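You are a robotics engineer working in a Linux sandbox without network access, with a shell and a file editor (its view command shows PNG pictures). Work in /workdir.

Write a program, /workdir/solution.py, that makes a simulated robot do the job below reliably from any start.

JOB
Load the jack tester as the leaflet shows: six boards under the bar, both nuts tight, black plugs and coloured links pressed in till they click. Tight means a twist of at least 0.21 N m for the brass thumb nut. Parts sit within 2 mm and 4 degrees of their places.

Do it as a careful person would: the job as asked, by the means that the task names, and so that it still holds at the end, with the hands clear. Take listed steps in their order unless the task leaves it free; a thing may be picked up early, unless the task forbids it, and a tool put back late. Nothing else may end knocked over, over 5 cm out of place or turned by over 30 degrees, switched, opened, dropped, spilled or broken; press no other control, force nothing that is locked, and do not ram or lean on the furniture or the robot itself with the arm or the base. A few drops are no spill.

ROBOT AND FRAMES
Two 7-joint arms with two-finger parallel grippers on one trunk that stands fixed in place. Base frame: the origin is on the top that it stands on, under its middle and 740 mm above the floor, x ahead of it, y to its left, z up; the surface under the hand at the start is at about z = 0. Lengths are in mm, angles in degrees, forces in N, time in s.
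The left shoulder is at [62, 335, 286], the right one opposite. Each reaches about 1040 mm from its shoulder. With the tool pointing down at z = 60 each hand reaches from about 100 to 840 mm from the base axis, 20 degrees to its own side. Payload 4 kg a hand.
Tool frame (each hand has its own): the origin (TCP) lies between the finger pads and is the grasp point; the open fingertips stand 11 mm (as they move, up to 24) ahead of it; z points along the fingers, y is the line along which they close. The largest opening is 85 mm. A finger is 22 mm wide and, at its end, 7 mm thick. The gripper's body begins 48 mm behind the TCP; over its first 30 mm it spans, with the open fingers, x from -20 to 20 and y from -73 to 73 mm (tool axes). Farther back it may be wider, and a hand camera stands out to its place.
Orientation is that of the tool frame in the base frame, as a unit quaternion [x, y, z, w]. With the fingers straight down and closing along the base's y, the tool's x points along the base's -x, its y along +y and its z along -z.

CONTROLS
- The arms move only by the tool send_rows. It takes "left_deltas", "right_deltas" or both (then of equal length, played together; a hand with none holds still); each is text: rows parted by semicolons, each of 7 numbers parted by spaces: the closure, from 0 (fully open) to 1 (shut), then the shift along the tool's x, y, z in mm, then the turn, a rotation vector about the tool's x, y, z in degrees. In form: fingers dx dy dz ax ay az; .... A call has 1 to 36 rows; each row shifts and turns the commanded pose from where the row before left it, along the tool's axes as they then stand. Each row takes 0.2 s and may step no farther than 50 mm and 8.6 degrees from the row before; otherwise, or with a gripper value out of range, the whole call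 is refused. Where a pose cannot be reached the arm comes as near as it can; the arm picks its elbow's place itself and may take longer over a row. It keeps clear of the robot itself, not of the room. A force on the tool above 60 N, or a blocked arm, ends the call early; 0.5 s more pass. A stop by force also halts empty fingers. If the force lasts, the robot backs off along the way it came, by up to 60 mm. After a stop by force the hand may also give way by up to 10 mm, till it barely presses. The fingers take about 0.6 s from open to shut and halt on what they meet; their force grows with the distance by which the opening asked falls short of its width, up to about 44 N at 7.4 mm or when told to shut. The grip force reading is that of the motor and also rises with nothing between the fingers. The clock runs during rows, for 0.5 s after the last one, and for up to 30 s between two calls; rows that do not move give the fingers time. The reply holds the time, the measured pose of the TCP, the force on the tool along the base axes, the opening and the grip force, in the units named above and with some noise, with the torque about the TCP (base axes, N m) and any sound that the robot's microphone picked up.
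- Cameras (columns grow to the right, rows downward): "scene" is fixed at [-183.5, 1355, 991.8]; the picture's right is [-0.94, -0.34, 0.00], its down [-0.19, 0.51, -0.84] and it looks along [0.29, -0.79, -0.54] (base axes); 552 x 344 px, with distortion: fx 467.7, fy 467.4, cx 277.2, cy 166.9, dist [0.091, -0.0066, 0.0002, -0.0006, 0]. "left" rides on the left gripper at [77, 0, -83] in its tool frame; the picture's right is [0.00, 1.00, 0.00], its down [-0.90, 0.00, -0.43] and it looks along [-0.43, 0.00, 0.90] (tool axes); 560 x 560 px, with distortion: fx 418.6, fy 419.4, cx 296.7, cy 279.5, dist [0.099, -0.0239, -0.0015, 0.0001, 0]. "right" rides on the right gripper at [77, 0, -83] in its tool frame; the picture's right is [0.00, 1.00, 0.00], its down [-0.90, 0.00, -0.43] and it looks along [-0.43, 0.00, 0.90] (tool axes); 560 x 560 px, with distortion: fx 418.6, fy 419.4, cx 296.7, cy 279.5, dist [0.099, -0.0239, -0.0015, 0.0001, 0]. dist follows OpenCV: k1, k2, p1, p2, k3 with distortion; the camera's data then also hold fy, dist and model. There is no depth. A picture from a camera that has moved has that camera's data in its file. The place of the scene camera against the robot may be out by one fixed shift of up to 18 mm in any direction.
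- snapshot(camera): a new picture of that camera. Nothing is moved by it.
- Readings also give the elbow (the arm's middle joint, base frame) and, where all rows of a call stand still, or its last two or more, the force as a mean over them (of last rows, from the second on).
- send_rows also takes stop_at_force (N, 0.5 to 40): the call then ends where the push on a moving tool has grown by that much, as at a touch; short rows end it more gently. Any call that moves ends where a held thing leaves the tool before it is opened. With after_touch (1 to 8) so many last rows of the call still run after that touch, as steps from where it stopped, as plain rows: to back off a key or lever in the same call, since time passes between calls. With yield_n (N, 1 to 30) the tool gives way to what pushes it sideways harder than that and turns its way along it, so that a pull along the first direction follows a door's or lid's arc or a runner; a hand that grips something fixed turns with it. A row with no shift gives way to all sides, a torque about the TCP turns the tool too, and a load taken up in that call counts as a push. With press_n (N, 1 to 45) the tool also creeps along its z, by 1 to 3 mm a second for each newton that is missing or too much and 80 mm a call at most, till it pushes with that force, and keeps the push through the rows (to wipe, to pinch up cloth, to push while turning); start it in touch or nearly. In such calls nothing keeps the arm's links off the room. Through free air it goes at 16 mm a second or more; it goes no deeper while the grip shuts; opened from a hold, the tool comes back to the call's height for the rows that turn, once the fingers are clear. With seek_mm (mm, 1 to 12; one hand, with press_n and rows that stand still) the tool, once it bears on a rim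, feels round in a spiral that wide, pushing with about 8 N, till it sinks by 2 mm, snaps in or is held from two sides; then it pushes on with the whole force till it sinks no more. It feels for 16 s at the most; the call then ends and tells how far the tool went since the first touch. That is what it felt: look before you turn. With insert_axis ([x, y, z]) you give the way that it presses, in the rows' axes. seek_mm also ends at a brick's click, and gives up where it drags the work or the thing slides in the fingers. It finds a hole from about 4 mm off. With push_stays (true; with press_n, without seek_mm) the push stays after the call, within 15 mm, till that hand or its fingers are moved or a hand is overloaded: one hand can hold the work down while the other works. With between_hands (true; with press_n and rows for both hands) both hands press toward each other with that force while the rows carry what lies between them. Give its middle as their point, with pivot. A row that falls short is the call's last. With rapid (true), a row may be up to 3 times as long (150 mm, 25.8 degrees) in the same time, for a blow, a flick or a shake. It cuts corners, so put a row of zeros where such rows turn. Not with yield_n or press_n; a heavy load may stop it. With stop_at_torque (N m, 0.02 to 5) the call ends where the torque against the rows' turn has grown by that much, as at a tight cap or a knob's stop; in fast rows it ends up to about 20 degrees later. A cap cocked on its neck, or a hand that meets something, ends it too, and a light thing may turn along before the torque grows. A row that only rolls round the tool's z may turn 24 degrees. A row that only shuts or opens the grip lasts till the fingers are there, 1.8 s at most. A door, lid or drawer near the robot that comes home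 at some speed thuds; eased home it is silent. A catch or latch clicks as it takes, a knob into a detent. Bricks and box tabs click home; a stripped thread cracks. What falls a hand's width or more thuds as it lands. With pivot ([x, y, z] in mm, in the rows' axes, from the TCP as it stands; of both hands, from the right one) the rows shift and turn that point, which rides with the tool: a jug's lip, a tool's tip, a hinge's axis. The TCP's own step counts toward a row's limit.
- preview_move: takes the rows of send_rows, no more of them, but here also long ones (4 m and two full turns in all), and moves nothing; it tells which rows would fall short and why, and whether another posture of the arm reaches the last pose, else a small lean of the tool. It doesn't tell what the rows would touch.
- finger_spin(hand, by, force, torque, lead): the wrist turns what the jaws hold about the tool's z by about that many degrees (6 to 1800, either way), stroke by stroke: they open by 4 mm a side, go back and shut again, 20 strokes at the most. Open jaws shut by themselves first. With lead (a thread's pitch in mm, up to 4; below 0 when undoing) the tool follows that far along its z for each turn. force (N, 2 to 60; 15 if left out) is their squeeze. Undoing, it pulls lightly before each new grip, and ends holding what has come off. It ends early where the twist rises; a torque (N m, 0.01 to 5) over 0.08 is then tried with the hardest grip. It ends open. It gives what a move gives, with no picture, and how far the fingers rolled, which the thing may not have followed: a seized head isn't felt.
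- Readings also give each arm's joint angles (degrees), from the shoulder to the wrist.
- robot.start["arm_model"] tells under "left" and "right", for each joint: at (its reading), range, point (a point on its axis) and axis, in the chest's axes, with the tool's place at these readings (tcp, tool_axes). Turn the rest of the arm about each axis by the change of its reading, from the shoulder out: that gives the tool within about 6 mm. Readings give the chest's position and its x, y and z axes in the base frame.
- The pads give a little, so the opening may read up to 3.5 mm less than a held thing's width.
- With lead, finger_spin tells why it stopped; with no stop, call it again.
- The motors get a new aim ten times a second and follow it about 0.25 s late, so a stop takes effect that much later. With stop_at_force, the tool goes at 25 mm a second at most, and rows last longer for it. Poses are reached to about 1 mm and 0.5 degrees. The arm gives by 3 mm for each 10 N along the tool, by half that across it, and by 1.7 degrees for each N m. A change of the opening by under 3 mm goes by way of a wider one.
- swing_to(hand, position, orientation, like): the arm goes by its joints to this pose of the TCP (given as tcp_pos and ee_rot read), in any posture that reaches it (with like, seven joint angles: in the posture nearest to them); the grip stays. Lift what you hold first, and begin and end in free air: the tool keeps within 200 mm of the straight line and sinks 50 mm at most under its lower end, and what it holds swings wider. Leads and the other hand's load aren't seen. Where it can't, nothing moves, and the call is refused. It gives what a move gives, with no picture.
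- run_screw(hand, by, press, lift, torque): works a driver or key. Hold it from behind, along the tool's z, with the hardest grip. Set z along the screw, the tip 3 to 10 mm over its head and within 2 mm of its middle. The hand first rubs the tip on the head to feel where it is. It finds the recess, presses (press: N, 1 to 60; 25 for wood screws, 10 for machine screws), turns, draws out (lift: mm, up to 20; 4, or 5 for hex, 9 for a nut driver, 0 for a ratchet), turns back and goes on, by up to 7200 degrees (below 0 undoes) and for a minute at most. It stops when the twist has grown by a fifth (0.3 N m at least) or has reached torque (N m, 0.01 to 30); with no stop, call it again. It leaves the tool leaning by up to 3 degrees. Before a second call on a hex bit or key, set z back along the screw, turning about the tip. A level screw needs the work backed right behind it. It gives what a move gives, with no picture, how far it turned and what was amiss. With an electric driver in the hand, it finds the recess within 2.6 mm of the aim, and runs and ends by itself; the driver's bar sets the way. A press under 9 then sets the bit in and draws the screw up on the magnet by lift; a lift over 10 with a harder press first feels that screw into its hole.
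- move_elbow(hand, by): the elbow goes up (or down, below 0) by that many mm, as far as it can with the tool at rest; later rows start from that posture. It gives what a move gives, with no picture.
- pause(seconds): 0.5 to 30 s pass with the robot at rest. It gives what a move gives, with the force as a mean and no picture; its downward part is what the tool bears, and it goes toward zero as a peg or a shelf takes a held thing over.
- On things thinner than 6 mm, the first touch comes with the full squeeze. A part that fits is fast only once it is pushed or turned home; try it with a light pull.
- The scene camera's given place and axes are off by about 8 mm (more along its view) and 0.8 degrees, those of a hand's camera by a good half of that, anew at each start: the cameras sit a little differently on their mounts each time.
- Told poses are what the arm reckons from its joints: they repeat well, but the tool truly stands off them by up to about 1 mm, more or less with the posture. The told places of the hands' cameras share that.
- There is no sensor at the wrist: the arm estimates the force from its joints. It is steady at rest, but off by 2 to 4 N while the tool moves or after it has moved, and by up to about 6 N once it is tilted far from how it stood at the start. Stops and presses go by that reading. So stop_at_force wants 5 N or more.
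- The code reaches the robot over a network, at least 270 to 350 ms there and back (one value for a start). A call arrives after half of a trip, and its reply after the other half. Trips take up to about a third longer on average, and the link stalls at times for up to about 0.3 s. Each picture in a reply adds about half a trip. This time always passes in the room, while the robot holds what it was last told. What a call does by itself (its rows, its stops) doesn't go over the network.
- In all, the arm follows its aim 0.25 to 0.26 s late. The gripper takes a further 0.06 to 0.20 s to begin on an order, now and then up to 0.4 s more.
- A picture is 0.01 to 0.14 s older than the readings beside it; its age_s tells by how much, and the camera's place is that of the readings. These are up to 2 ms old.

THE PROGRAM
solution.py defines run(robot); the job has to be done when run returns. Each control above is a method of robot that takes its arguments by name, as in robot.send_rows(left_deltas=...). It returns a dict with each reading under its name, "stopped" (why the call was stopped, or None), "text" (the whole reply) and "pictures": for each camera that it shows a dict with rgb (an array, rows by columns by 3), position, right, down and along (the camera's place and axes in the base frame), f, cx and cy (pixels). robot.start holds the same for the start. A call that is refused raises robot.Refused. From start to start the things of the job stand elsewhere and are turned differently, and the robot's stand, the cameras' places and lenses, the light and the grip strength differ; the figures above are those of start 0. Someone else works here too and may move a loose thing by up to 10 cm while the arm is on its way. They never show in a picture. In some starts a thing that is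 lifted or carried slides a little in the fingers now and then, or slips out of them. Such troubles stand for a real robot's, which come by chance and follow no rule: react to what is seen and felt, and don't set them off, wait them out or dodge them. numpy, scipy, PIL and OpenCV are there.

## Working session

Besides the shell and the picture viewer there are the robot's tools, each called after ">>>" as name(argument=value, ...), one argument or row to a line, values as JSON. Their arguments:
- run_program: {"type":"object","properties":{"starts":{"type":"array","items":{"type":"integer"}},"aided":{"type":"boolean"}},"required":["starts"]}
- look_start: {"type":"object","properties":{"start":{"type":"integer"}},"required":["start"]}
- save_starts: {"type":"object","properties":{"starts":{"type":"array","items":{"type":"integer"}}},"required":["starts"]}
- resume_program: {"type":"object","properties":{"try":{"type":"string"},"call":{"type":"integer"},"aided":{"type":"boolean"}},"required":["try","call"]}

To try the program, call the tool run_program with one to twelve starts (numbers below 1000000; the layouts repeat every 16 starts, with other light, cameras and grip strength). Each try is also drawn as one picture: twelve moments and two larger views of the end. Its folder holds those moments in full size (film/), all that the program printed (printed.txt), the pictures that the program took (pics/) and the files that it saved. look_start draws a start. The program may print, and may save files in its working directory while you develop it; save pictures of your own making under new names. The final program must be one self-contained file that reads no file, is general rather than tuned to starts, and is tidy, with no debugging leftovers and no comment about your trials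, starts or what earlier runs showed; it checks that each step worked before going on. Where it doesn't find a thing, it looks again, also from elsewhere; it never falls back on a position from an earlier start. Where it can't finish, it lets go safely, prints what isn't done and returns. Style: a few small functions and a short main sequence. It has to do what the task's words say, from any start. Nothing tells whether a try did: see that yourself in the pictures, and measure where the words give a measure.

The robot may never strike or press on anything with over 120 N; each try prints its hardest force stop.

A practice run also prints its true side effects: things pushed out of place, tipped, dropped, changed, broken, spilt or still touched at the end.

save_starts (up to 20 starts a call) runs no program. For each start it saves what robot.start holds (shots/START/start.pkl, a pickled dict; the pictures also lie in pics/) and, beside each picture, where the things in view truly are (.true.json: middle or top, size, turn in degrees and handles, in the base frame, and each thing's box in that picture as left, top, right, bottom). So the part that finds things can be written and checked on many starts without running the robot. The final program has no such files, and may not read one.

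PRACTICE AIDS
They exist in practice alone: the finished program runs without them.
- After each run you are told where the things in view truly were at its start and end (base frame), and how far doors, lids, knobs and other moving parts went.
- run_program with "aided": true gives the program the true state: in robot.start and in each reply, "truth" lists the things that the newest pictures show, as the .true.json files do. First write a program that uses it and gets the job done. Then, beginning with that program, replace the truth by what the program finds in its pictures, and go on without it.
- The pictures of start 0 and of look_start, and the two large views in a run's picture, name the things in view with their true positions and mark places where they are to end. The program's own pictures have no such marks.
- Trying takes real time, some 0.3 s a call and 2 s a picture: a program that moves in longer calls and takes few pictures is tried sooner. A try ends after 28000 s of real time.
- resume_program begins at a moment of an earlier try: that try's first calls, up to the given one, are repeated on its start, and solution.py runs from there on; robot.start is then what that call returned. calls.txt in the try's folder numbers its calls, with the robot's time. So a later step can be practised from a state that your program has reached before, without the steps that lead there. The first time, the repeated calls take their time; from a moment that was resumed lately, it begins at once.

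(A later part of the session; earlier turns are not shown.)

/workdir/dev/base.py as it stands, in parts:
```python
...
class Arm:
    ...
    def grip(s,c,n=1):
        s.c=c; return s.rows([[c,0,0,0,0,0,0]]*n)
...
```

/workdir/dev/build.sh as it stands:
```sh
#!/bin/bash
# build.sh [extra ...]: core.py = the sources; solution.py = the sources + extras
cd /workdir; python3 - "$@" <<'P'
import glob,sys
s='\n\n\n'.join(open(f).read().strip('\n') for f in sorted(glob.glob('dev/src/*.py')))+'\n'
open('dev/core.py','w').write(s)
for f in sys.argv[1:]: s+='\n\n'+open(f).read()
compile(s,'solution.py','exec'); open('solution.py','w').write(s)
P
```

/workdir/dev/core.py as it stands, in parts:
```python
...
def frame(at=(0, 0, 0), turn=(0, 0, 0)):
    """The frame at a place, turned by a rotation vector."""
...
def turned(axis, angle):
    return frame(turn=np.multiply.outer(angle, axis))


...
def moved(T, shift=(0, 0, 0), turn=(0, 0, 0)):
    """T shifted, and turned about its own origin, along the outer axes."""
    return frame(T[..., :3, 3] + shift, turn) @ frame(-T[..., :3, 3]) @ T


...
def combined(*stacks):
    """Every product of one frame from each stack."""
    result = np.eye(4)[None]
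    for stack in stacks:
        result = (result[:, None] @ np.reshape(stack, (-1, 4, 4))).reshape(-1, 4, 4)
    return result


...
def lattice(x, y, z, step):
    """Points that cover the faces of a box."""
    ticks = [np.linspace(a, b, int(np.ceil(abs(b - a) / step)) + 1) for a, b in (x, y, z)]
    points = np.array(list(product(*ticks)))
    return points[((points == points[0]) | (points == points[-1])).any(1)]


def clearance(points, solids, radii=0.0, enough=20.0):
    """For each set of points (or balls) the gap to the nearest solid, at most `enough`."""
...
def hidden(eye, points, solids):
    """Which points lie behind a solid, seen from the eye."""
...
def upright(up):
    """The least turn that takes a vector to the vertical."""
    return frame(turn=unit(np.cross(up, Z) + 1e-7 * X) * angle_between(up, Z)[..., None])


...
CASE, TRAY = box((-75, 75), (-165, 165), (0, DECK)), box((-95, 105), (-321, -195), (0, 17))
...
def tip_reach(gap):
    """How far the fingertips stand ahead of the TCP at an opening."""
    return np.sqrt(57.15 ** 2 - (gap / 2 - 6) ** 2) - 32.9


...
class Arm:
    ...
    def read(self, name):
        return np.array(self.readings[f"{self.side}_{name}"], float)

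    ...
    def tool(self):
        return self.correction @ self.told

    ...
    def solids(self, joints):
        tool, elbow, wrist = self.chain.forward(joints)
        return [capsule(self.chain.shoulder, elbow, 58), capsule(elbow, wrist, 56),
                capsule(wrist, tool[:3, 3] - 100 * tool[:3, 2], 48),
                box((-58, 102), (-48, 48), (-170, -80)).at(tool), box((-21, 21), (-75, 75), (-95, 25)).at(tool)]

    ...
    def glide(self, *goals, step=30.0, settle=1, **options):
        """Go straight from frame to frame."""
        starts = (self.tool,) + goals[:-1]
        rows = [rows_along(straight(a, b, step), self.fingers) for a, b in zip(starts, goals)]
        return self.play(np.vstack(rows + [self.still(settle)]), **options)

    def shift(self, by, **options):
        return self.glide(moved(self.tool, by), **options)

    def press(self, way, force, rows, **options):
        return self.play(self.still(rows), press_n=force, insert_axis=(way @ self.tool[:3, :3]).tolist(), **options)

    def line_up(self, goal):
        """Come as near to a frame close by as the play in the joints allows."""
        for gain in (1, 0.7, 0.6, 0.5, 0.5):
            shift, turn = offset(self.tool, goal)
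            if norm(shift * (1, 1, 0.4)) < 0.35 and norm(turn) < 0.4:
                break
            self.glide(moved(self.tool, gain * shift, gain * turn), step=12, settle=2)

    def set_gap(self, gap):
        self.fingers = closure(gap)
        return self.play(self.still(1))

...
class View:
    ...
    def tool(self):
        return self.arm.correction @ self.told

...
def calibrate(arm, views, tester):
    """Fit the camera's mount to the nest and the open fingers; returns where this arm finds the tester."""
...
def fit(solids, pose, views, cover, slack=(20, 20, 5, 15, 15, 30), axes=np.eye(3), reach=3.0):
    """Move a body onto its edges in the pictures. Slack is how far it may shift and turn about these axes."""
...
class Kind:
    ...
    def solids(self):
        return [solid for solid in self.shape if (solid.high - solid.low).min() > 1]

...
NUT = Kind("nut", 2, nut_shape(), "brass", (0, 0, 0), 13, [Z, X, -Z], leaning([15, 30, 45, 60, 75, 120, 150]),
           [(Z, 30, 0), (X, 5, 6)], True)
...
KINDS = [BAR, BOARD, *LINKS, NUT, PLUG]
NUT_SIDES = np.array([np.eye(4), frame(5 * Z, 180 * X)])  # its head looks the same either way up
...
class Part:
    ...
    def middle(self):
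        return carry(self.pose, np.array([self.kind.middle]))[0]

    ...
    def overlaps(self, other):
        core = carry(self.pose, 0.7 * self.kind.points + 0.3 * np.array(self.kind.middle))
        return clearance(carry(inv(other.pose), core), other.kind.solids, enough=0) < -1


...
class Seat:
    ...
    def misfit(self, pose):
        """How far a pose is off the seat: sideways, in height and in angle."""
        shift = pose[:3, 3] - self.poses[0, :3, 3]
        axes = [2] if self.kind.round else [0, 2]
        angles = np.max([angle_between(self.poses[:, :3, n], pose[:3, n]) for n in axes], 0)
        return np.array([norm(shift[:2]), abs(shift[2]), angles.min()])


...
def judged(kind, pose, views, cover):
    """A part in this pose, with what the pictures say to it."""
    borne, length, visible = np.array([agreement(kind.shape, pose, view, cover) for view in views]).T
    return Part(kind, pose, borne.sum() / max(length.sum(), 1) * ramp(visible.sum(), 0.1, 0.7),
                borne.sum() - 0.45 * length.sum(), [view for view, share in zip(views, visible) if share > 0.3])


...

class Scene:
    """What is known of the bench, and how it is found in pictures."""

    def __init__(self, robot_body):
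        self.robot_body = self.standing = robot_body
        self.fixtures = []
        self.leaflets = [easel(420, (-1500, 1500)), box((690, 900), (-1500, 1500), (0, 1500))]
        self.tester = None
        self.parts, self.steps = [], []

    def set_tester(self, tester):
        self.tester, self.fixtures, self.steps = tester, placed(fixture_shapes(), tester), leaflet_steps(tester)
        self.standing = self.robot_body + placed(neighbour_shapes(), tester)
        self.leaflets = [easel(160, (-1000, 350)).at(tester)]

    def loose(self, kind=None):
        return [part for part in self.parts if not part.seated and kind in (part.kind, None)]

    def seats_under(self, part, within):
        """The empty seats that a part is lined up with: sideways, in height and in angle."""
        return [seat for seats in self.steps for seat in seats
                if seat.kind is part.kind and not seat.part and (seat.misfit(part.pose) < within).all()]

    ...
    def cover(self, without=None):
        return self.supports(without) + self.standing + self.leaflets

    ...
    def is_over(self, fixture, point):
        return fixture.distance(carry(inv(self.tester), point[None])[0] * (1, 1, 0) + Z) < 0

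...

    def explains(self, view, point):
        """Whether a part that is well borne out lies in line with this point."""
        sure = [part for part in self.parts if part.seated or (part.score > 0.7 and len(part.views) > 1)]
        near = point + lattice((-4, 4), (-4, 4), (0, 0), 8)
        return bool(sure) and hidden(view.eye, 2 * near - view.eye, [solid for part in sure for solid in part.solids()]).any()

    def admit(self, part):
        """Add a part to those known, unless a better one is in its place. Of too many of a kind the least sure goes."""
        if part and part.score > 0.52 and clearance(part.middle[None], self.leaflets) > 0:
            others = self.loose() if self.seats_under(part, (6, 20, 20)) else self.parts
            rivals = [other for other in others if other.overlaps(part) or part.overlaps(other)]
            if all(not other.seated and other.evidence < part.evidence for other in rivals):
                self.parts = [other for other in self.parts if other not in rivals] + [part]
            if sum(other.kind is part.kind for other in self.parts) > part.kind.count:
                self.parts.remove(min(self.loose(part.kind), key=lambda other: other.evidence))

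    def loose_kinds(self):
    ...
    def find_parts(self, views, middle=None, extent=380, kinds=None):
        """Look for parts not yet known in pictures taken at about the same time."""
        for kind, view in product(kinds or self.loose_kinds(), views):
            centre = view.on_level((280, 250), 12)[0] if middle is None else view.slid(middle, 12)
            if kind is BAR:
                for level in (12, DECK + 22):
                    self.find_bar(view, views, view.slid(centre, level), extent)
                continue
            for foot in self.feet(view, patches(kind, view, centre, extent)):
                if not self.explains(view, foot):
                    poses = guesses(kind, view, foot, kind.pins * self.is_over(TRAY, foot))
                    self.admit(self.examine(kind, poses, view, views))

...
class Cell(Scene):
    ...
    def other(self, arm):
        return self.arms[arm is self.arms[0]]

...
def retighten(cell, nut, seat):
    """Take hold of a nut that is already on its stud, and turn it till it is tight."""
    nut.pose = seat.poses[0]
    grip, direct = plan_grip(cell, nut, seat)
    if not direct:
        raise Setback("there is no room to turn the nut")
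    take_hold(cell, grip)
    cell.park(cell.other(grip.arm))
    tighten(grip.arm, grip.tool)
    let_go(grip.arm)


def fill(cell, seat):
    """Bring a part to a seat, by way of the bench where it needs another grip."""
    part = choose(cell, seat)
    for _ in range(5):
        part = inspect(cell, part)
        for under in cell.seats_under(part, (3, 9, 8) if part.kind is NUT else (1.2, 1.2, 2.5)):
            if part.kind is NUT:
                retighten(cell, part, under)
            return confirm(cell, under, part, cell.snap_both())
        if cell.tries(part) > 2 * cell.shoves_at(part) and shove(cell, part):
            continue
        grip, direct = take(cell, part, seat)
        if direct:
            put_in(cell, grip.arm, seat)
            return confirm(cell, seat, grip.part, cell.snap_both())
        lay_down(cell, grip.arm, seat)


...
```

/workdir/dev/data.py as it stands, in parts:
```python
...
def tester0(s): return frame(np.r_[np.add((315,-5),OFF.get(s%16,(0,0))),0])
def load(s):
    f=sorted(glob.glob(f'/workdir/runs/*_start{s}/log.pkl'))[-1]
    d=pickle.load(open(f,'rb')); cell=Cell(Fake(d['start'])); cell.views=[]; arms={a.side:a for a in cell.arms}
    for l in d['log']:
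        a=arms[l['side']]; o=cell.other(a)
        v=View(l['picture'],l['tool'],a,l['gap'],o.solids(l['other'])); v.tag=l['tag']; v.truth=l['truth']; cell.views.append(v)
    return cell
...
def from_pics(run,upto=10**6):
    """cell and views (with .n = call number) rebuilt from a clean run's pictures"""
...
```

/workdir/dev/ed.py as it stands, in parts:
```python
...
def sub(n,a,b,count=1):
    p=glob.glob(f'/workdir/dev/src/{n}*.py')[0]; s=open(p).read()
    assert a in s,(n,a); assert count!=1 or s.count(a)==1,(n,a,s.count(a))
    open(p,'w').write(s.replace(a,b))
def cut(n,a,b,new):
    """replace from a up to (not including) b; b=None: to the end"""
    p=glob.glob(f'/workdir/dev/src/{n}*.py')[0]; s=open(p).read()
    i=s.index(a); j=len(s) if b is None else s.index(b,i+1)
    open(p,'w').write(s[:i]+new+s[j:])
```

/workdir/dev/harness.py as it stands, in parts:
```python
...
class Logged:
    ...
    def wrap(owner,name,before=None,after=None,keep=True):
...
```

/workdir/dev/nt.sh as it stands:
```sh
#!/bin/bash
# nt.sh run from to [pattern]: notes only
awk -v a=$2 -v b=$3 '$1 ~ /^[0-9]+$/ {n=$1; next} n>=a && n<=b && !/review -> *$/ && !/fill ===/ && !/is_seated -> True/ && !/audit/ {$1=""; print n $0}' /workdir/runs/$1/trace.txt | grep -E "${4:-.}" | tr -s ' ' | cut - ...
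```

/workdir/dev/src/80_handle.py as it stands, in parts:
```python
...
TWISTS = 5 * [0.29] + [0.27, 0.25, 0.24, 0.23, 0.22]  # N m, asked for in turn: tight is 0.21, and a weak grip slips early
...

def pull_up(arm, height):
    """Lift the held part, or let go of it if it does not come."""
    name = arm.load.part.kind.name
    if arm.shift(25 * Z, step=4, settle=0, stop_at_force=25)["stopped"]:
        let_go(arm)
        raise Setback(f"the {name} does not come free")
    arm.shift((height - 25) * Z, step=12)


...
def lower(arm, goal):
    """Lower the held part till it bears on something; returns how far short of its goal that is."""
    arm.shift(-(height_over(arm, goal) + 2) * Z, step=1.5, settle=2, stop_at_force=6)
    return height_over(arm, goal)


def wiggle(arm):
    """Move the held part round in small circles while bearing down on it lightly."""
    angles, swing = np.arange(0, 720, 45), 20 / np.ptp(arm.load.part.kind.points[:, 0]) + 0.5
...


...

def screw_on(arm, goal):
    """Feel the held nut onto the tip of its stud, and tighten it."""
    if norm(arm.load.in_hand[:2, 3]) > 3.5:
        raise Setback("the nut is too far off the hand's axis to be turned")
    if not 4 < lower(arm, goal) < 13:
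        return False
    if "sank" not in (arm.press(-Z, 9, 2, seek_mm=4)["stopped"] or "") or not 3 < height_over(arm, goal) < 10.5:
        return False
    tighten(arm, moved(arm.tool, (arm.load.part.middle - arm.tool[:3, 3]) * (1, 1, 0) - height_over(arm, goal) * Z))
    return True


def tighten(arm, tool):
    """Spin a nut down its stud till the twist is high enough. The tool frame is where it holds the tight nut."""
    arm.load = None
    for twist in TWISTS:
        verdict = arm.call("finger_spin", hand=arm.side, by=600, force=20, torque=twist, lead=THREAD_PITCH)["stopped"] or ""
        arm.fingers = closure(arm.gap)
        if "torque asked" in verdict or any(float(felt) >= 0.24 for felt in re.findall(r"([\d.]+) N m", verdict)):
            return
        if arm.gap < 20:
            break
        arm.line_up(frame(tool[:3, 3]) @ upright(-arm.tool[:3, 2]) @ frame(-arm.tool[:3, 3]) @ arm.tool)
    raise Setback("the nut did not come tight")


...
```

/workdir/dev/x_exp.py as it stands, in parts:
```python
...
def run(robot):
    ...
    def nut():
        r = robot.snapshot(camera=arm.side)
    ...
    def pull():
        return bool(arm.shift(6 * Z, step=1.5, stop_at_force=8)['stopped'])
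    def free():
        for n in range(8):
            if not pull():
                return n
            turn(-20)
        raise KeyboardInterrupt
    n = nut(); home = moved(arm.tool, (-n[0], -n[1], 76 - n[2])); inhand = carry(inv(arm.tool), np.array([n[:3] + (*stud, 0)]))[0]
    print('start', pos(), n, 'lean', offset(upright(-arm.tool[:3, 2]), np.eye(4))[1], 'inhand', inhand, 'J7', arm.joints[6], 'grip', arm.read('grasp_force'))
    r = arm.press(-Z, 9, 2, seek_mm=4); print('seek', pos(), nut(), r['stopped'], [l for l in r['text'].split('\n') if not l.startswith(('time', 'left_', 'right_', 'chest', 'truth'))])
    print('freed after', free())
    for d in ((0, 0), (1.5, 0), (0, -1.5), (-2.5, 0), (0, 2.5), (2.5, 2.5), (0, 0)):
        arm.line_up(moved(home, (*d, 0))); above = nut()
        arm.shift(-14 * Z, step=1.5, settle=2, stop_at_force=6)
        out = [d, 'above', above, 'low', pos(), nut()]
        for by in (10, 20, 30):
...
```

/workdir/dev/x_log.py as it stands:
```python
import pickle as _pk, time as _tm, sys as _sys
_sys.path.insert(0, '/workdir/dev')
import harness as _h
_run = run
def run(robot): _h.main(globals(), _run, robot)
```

```bash
cd /workdir/dev; ./build.sh
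cat >> data.py <<'E'
def rebuilt(run,seated=2):
    """calibrated cell of a clean run with the first steps seated"""
    cell,views=from_pics(run); T=tester0(int(run[9:])); cell.set_tester(T)
    for a in cell.arms:
        vs=[v for v in views[1:8] if v.arm is a][:3]; a.correction=T@inv(calibrate(a,vs,T))
    for seats in cell.steps[:seated]:
        for s in seats: s.part=Part(s.kind,s.poses[0],seated=True); cell.parts.append(s.part)
    return cell,{v.n:v for v in views}
E
cat > t_stud.py <<'E'
from data import *
for run,pairs in (('030_start172',[(439,441),(443,445),(612,614),(775,777)]),('030_start174',[(414,416),(428,430),(442,444),(455,457),(471,474),(505,507),(600,606),(647,650)])):
    cell,V=rebuilt(run); seat=cell.steps[2][1]; s0=cell.steps[2][0]; s0.part=Part(NUT,s0.poses[0],seated=True); cell.parts.append(s0.part)
    for pair in pairs:
        views=[V[n] for n in pair]; cover=cell.cover()
        out=[]
        for pose in combined(moved(seat.poses[0],np.outer((0,5,10),Z)),NUT_SIDES):
            p=judged(NUT,fit(NUT.shape,pose,views,cover,(20,20,10,15,15,30),reach=3),views,cover)
            out.append(f'{seat.misfit(p.pose).round(1)}s{p.score:.2f}e{p.evidence:.0f}'.replace(' ',',').replace(',,',',').replace(',,',','))
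        base=list(cell.parts); cell.find_parts(views,seat.poses[0][:3,3],140,[NUT])
        print(run[9:],pair,*out,'| found',[(seat.misfit(p.pose).round(1).tolist(),round(float(p.score),2)) for p in cell.loose()]); cell.parts=base
E
python3 t_stud.py
```

```text
172 (439, 441) [3.1,3.4,2.4]s0.58e29 [,3.8,6.2,167.9]s0.57e27 [0.2,7.8,1.,]s0.95e110 [,1.,10.4,168.4]s0.68e52 [0.2,7.8,0.9]s0.95e109 [,0.3,12.7,179.3]s0.72e59 | found []
172 (443, 445) [0.5,8.4,1.4]s0.70e58 [,0.8,8.7,176.,]s0.35e-22 [0.5,8.5,1.6]s0.70e58 [,0.5,13.4,177.6]s0.58e30 [0.5,8.5,1.5]s0.71e59 [,0.5,13.6,177.7]s0.58e30 | found []
172 (612, 614) [0.3,3.5,0.6]s0.24e-39 [,0.5,6.3,178.7]s0.30e-32 [0.6,6.3,1.8]s0.93e98 [,0.7,10.5,178.5]s0.60e31 [0.6,6.4,1.8]s0.92e98 [,0.6,11.2,178.,]s0.57e26 | found []
172 (775, 777) [0.7,7.5,0.3]s0.70e56 [,0.4,7.6,177.1]s0.32e-29 [0.7,7.5,0.5]s0.70e56 [,0.6,12.4,178.5]s0.54e21 [0.7,7.5,0.8]s0.69e55 [,0.6,12.5,178.1]s0.54e20 | found [([140.7, 49.5, 53.3], 0.53)]
174 (414, 416) [1.1,8.7,1.4]s0.88e99 [,0.5,10.4,169.4]s0.53e18 [1.1,8.8,1.8]s0.89e101 [,1.,13.5,171.2]s0.72e61 [1.1,8.8,1.7]s0.89e102 [,1.,13.7,175.2]s0.70e58 | found []
174 (428, 430) [0.4,7.1,3.9]s0.65e47 [,0.8,9.6,168.3]s0.56e26 [0.5,8.3,0.4]s0.84e91 [,0.6,12.8,172.7]s0.67e51 [0.6,8.3,0.3]s0.84e89 [,0.5,13.2,179.1]s0.65e46 | found []
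174 (442, 444) [1.,8.2,1.2]s0.86e94 [,1.1,9.5,169.8]s0.55e24 [1.,8.2,1.1]s0.85e92 [,1.1,12.9,176.9]s0.66e48 [1.,8.2,1.1]s0.86e95 [,0.9,13.1,179.2]s0.66e49 | found []
174 (455, 457) [1.,8.4,1.8]s0.86e94 [,1.4,9.4,169.3]s0.58e29 [1.2,8.6,2.6]s0.87e96 [,1.3,13.4,169.9]s0.71e56 [1.1,8.6,2.6]s0.87e96 [,1.1,13.6,174.5]s0.67e48 | found []
174 (471, 474) [0.6,8.5,0.6]s0.85e91 [,1.1,9.7,169.8]s0.56e25 [0.7,8.6,0.6]s0.86e94 [,0.8,13.3,176.2]s0.65e46 [0.6,8.6,0.9]s0.86e94 [,0.7,13.5,178.5]s0.67e50 | found []
174 (505, 507) [0.7,7.8,0.3]s0.86e94 [,0.7,9.1,168.2]s0.56e26 [0.7,7.9,0.5]s0.85e92 [,0.7,12.5,173.5]s0.66e49 [0.7,7.9,0.5]s0.85e92 [,0.7,12.8,179.3]s0.67e50 | found []
174 (600, 606) [0.7,7.7,1.1]s0.89e101 [,0.6,10.6,174.4]s0.48e6 [0.7,7.8,1.,]s0.89e100 [,0.5,12.5,170.5]s0.73e64 [0.7,7.8,0.9]s0.88e99 [,0.6,12.7,176.5]s0.70e58 | found []
174 (647, 650) [0.8,7.4,1.8]s0.91e103 [,0.3,8.5,173.1]s0.33e-28 [1.,7.6,0.9]s0.92e107 [,1.,12.4,176.9]s0.71e57 [1.,7.6,0.9]s0.93e108 [,0.9,12.6,179.5]s0.73e60 | found [([1.8, 13.5, 146.5], 0.53)]
```

```bash
cd /workdir/dev; cp x_exp.py x_nut.py; python3 - <<'E'
s=open('x_exp.py').read()
i=s.index("    n = nut(); home")
s=s[:i]+'''    print('start', pos(), nut(), arm.read('force'), arm.joints)
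    r = arm.shift(25 * Z, step=4, settle=0, stop_at_force=25); print('pull', pos(), nut(), arm.read('force'), r['stopped'])
    r = arm.shift(4 * Z, step=12); print('pull', pos(), nut(), arm.read('force'), r['stopped'], arm.joints)
'''
open('x_exp.py','w').write(s)
E
./build.sh dev/x_exp.py dev/x_log.py
```

```text
(no output)
```

>>> resume_program(
  try="030_start172",
  call=427,
  aided=true,
)

```text
start 172: the program ran to its end; ended at 1119 s after 5 calls; force stops 0; side effects: tester nut0 is still touched; picture: runs/032_start172/film.png
truly, at the start (base frame, mm): jack board middle [225.0, 93.0, 15.0], turned 105.0 degrees; jack board middle [108.0, 193.0, 9.0], turned -8.0 degrees; jack board middle [122.0, 58.0, 9.0], turned 33.0 degrees; jack board middle [25.0, -142.0, 9.0], turned -145.0 degrees; jack board middle [134.0, -56.0, 9.0], turned 33.0 degrees; jack board middle [439.0, 66.0, 9.0], turned -152.0 degrees; clamp bar middle [405.0, -155.0, 21.0], turned -90.0 degrees; brass thumb nut middle [149.0, -375.0, 8.0], turned -106.0 degrees; brass thumb nut middle [447.0, -114.0, 8.0], turned 13.0 degrees; black test plug middle [402.0, -404.0, 7.0], turned 137.0 degrees; black test plug middle [143.0, -142.0, 7.0], turned 139.0 degrees; black test plug middle [437.0, -474.0, 7.0], turned -6.0 degrees; black test plug middle [443.0, -155.0, 7.0], turned -170.0 degrees; black test plug middle [-21.0, -316.0, 7.0], turned -148.0 degrees; red link plug middle [415.0, -351.0, 20.0], turned -53.0 degrees; yellow link plug middle [164.0, -189.0, 20.0], turned -170.0 degrees
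truly, at the end (base frame, mm): jack board middle [239.0, -55.0, 45.0], turned -89.0 degrees; jack board middle [239.0, -255.0, 45.0], turned -89.0 degrees; jack board middle [239.0, -95.0, 45.0], turned -89.0 degrees; jack board middle [239.0, -135.0, 45.0], turned -90.0 degrees; jack board middle [239.0, -175.0, 45.0], turned -90.0 degrees; jack board middle [239.0, -215.0, 45.0], turned -90.0 degrees; clamp bar middle [247.0, -154.0, 50.0], turned -90.0 degrees; brass thumb nut middle [247.0, -297.0, 69.0], turned -119.0 degrees; brass thumb nut middle [247.0, -13.0, 62.0], turned -24.0 degrees; black test plug middle [402.0, -404.0, 7.0], turned 137.0 degrees; black test plug middle [143.0, -142.0, 7.0], turned 139.0 degrees; black test plug middle [437.0, -474.0, 7.0], turned -6.0 degrees; black test plug middle [443.0, -155.0, 7.0], turned -170.0 degrees; black test plug middle [-21.0, -316.0, 7.0], turned -148.0 degrees; red link plug middle [415.0, -351.0, 20.0], turned -53.0 degrees; yellow link plug middle [164.0, -189.0, 20.0], turned -170.0 degrees
start [ 0.1  0.3 85.4] [ 0.  0. 69.  0.] [-5.6  2.4 12.7] [71.9 58.3 -5.  53.   5.8 68.3 79. ]
pull [ 0.1  0.2 85.7] [ 0.  0. 69.  0.] [ -0.7 -14.9 -17.6] None
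pull [ 0.2  0.2 86. ] [ 0.  0. 69.  0.] [ -0.4 -16.  -18.2] None [71.9 58.9 -5.2 51.5  6.1 69.9 79. ]
real 7 s, cpu 0 s
```

```bash
cd /workdir/dev; cat ed.py
python3 - <<'E'
from ed import *
sub('80','''def pull_up(arm, height):
    """Lift the held part, or let go of it if it does not come."""
    name = arm.load.part.kind.name
    if arm.shift(25 * Z, step=4, settle=0, stop_at_force=25)["stopped"]:
''','''def comes_free(arm, force):
    """Draw the held part up by 25 mm, pulling no harder than that; returns whether it came."""
    start = arm.tool[2, 3]
    stopped = arm.shift(25 * Z, step=3, settle=0, stop_at_force=force)["stopped"]
    return not stopped and arm.tool[2, 3] > start + 3


def pull_up(arm, height):
    """Lift the held part, or let go of it if it does not come."""
    name = arm.load.part.kind.name
    if not comes_free(arm, 25):
''')
cut('80','def screw_on','        verdict = arm.call','''def start_thread(arm, goal):
    """Set the held nut on its stud and give it a first turn; returns whether it then withstands a light pull."""
    above = arm.tool
    for attempt in range(3):
        if not 4 < lower(arm, goal) < 13:
            break
        if attempt == 1:
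            wiggle(arm)
        if attempt == 2:
            arm.press(-Z, 9, 2, seek_mm=4)
        axis = frame(arm.load.part.middle)
        arm.glide(axis @ turned(Z, -20) @ inv(axis) @ arm.tool)
        if not comes_free(arm, 9):
            return True
        arm.line_up(above)
    return False


def screw_on(arm, goal):
    started = start_thread(arm, goal)
    if started:
        tighten(arm, goal)
    return started


def tighten(arm, goal):
    """Spin the nut that is between the fingers down its stud till the twist is high enough."""
    arm.load, place = None, goal[:3, 3] + (tip_reach(28) - 3) * Z
    arm.set_gap(42)
    for twist in TWISTS:
        arm.line_up(frame(place) @ upright(-arm.tool[:3, 2]) @ frame(-arm.tool[:3, 3]) @ arm.tool)
''')
sub('80','''            break
        arm.line_up(frame(tool[:3, 3]) @ upright(-arm.tool[:3, 2]) @ frame(-arm.tool[:3, 3]) @ arm.tool)
''','''            break
''')
sub('90','tighten(grip.arm, grip.tool)','tighten(grip.arm, nut.pose)')
sub('90','(3, 9, 8)','(3, 12, 8)')
sub('50','''    def explains(self, view, point):
        """Whether a part that is well borne out lies in line with this point."""
        sure = [part for part in self.parts if part.seated or (part.score > 0.7 and len(part.views) > 1)]
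''','''    def explains(self, view, point, kinds):
        """Whether a part of these kinds that is well borne out lies in line with this point."""
        sure = [part for part in self.parts if part.kind in kinds and (part.seated or (part.score > 0.7 and len(part.views) > 1))]
''')
sub('50','self.explains(view, foot)','self.explains(view, foot, kinds or KINDS)')
E
./build.sh; python3 lint.py; sed -n '/^def start_thread/,/^def put_in/p' src/80_handle.py; python3 t_stud.py | sed 's/\[.*| found/ found/'
```

```text
import glob
def sub(n,a,b,count=1):
    p=glob.glob(f'/workdir/dev/src/{n}*.py')[0]; s=open(p).read()
    assert a in s,(n,a); assert count!=1 or s.count(a)==1,(n,a,s.count(a))
    open(p,'w').write(s.replace(a,b))
def cut(n,a,b,new):
    """replace from a up to (not including) b; b=None: to the end"""
    p=glob.glob(f'/workdir/dev/src/{n}*.py')[0]; s=open(p).read()
    i=s.index(a); j=len(s) if b is None else s.index(b,i+1)
    open(p,'w').write(s[:i]+new+s[j:])
undefined set()
211 [(32, 'route'), (28, 'free_grips'), (26, 'look'), (26, 'layings'), (22, 'holds_of'), (21, 'shoves')] maxline 137 lines 2065
def start_thread(arm, goal):
    """Set the held nut on its stud and give it a first turn; returns whether it then withstands a light pull."""
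    above = arm.tool
    for attempt in range(3):
        if not 4 < lower(arm, goal) < 13:
            break
        if attempt == 1:
            wiggle(arm)
        if attempt == 2:
            arm.press(-Z, 9, 2, seek_mm=4)
        axis = frame(arm.load.part.middle)
        arm.glide(axis @ turned(Z, -20) @ inv(axis) @ arm.tool)
        if not comes_free(arm, 9):
            return True
        arm.line_up(above)
    return False


def screw_on(arm, goal):
    started = start_thread(arm, goal)
    if started:
        tighten(arm, goal)
    return started


def tighten(arm, goal):
    """Spin the nut that is between the fingers down its stud till the twist is high enough."""
    arm.load, place = None, goal[:3, 3] + (tip_reach(28) - 3) * Z
    arm.set_gap(42)
    for twist in TWISTS:
        arm.line_up(frame(place) @ upright(-arm.tool[:3, 2]) @ frame(-arm.tool[:3, 3]) @ arm.tool)
        verdict = arm.call("finger_spin", hand=arm.side, by=600, force=20, torque=twist, lead=THREAD_PITCH)["stopped"] or ""
        arm.fingers = closure(arm.gap)
        if "torque asked" in verdict or any(float(felt) >= 0.24 for felt in re.findall(r"([\d.]+) N m", verdict)):
            return
        if arm.gap < 20:
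            break
    raise Setback("the nut did not come tight")


def put_in(cell, arm, seat):
172 (439, 441)  found [([0.2, 10.0, 0.0], 0.95)]
172 (443, 445)  found [([0.7, 10.0, 0.0], 0.72)]
172 (612, 614)  found [([0.6, 6.4, 1.8], 0.92)]
172 (775, 777)  found [([0.7, 10.0, 0.0], 0.7)]
174 (414, 416)  found [([1.0, 10.0, 0.0], 0.89)]
174 (428, 430)  found [([0.6, 10.0, 0.0], 0.85)]
174 (442, 444)  found [([1.0, 10.0, 0.0], 0.86)]
174 (455, 457)  found [([1.2, 10.0, 0.0], 0.88)]
174 (471, 474)  found [([0.7, 10.0, 0.0], 0.86)]
174 (505, 507)  found [([0.7, 10.0, 0.0], 0.86)]
174 (600, 606)  found [([0.6, 10.0, 0.0], 0.89)]
174 (647, 650)  found [([1.0, 10.0, 0.0], 0.93)]
```

```bash
cd /workdir/dev; python3 - <<'E'
from ed import *
sub('50','''    def explains(self, view, point, kinds):
        """Whether a part of these kinds that is well borne out lies in line with this point."""
        sure = [part for part in self.parts if part.kind in kinds and (part.seated or (part.score > 0.7 and len(part.views) > 1))]
        near = point + lattice((-4, 4), (-4, 4), (0, 0), 8)
        return bool(sure) and hidden(view.eye, 2 * near - view.eye, [solid for part in sure for solid in part.solids()]).any()

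''','')
sub('50','''class Scene:
''','''def explains(parts, view, point):
    """Whether one of these parts that is well borne out lies in line with this point."""
    sure = [part for part in parts if part.seated or (part.score > 0.7 and len(part.views) > 1)]
    near = point + lattice((-4, 4), (-4, 4), (0, 0), 8)
    return bool(sure) and hidden(view.eye, 2 * near - view.eye, [solid for part in sure for solid in part.solids()]).any()


class Scene:
''')
sub('50','self.explains(view, foot, kinds or KINDS)','explains(self.loose() if kinds else self.parts, view, foot)')
sub('50','"""Look for parts not yet known in pictures taken at about the same time."""','"""Look for parts not yet known in pictures taken at about the same time; for given kinds, on the seated parts too."""')
E
./build.sh; python3 lint.py
cat > t_ghost.py <<'E'
"""false parts found by hunts on the loaded tester"""
from data import *
for run in sys.argv[1:]:
    cell,V=rebuilt(run,5); ns=sorted(V)[-3:]; views=[V[n] for n in ns[:2]]; base=list(cell.parts); out=[]
    for kind in KINDS[1:]:
        kind.count+=3; t=time.time(); cell.find_parts(views,cell.tester[:3,3]+45*Z,140,[kind]); kind.count-=3
        out+=[f'{kind.name[:3]}{time.time()-t:.0f}s']+[((p.middle-cell.tester[:3,3]).round().tolist(),round(float(p.score),2),len(p.views)) for p in cell.loose()]; cell.parts=list(base)
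    print(run,*out,flush=True)
E
(python3 t_ghost.py 030_start16{2,3,4,5,6} > /tmp/g1 & python3 t_ghost.py 030_start1{67,68,69,70,71} > /tmp/g2; wait); cat /tmp/g1 /tmp/g2
```

```text
undefined set()
211 [(32, 'route'), (28, 'free_grips'), (26, 'look'), (26, 'layings'), (22, 'holds_of'), (21, 'shoves')] maxline 137 lines 2066
030_start162 boa5s blu1s ([66.0, -70.0, 90.0], 0.56, 1) yel1s red1s nut1s plu2s ([-2.0, 121.0, 103.0], 0.56, 1)
030_start163 boa4s blu1s yel0s red0s nut0s plu1s ([109.0, 101.0, 34.0], 0.54, 1)
030_start164 boa4s blu0s yel1s red1s ([52.0, 111.0, 85.0], 0.66, 1) nut2s ([-41.0, -83.0, 51.0], 0.59, 2) ([-44.0, -42.0, 45.0], 0.59, 2) plu3s
030_start165 boa3s blu0s yel1s red1s nut1s plu3s ([103.0, -116.0, 34.0], 0.54, 1)
030_start166 boa2s blu0s yel1s red1s nut1s plu1s ([-2.0, 118.0, 93.0], 0.61, 1)
030_start167 boa3s blu0s yel1s red1s nut1s plu1s ([110.0, 101.0, 34.0], 0.53, 1)
030_start168 boa3s blu0s yel0s red2s nut1s plu3s
030_start169 boa3s blu0s yel0s red1s ([21.0, 102.0, 77.0], 0.55, 1) nut1s plu2s ([-36.0, 109.0, 98.0], 0.65, 1)
030_start170 boa3s blu0s yel2s red1s ([51.0, 108.0, 78.0], 0.57, 1) nut2s ([-42.0, -85.0, 50.0], 0.59, 2) ([-45.0, -43.0, 44.0], 0.55, 2) plu3s ([-1.0, -53.0, 99.0], 0.53, 2) ([-3.0, 118.0, 98.0], 0.58, 1)
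030_start171 boa3s blu1s yel0s red0s ([40.0, 105.0, 78.0], 0.56, 1) nut0s plu2s ([140.0, -121.0, 9.0], 0.77, 2)
```

```bash
cd /workdir/dev; python3 - <<'E'
from ed import *
sub('50','''        if part and part.score > 0.52 and clearance(part.middle[None], self.leaflets) > 0:
            others = self.loose() if self.seats_under(part, (6, 20, 20)) else self.parts
            rivals = [other for other in others if other.overlaps(part) or part.overlaps(other)]
            if all(not other.seated and other.evidence < part.evidence for other in rivals):
                self.parts = [other for other in self.parts if other not in rivals] + [part]
            if sum(other.kind is part.kind for other in self.parts) > part.kind.count:
                self.parts.remove(min(self.loose(part.kind), key=lambda other: other.evidence))
''','''        if not part or clearance(part.middle[None], self.leaflets) <= 0:
            return
        at_seat = self.seats_under(part, (6, 20, 20))
        needed = 0.64 if self.is_over(CASE, part.middle) and not at_seat else 0.52
        rivals = [other for other in (self.loose() if at_seat else self.parts) if other.overlaps(part) or part.overlaps(other)]
        if part.score > needed and all(not other.seated and other.evidence < part.evidence for other in rivals):
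            self.parts = [other for other in self.parts if other not in rivals] + [part]
        if sum(other.kind is part.kind for other in self.parts) > part.kind.count:
            self.parts.remove(min(self.loose(part.kind), key=lambda other: other.evidence))
''')
E
cat >> hooks.py <<'E'
wrap(None,'comes_free',None,lambda res,b,arm,f:f'{f} {res}' if f<20 or not res else '',keep=False)
E
sed -i 's#!/review -> \*\$/#!/(review|comes_free) -> *$/#' nt.sh; cat nt.sh | tail -1; ./build.sh; python3 lint.py; ./build.sh dev/x_log.py
```

```text
awk -v a=$2 -v b=$3 '$1 ~ /^[0-9]+$/ {n=$1; next} n>=a && n<=b && !/(review|comes_free) -> *$/ && !/fill ===/ && !/is_seated -> True/ && !/audit/ {$1=""; print n $0}' /workdir/runs/$1/trace.txt | grep -E "${4:-.}" | tr -s ' ' | cut -c1-${5:-150}
undefined set()
211 [(32, 'route'), (28, 'free_grips'), (26, 'look'), (26, 'layings'), (22, 'holds_of'), (21, 'shoves')] maxline 137 lines 2068
```

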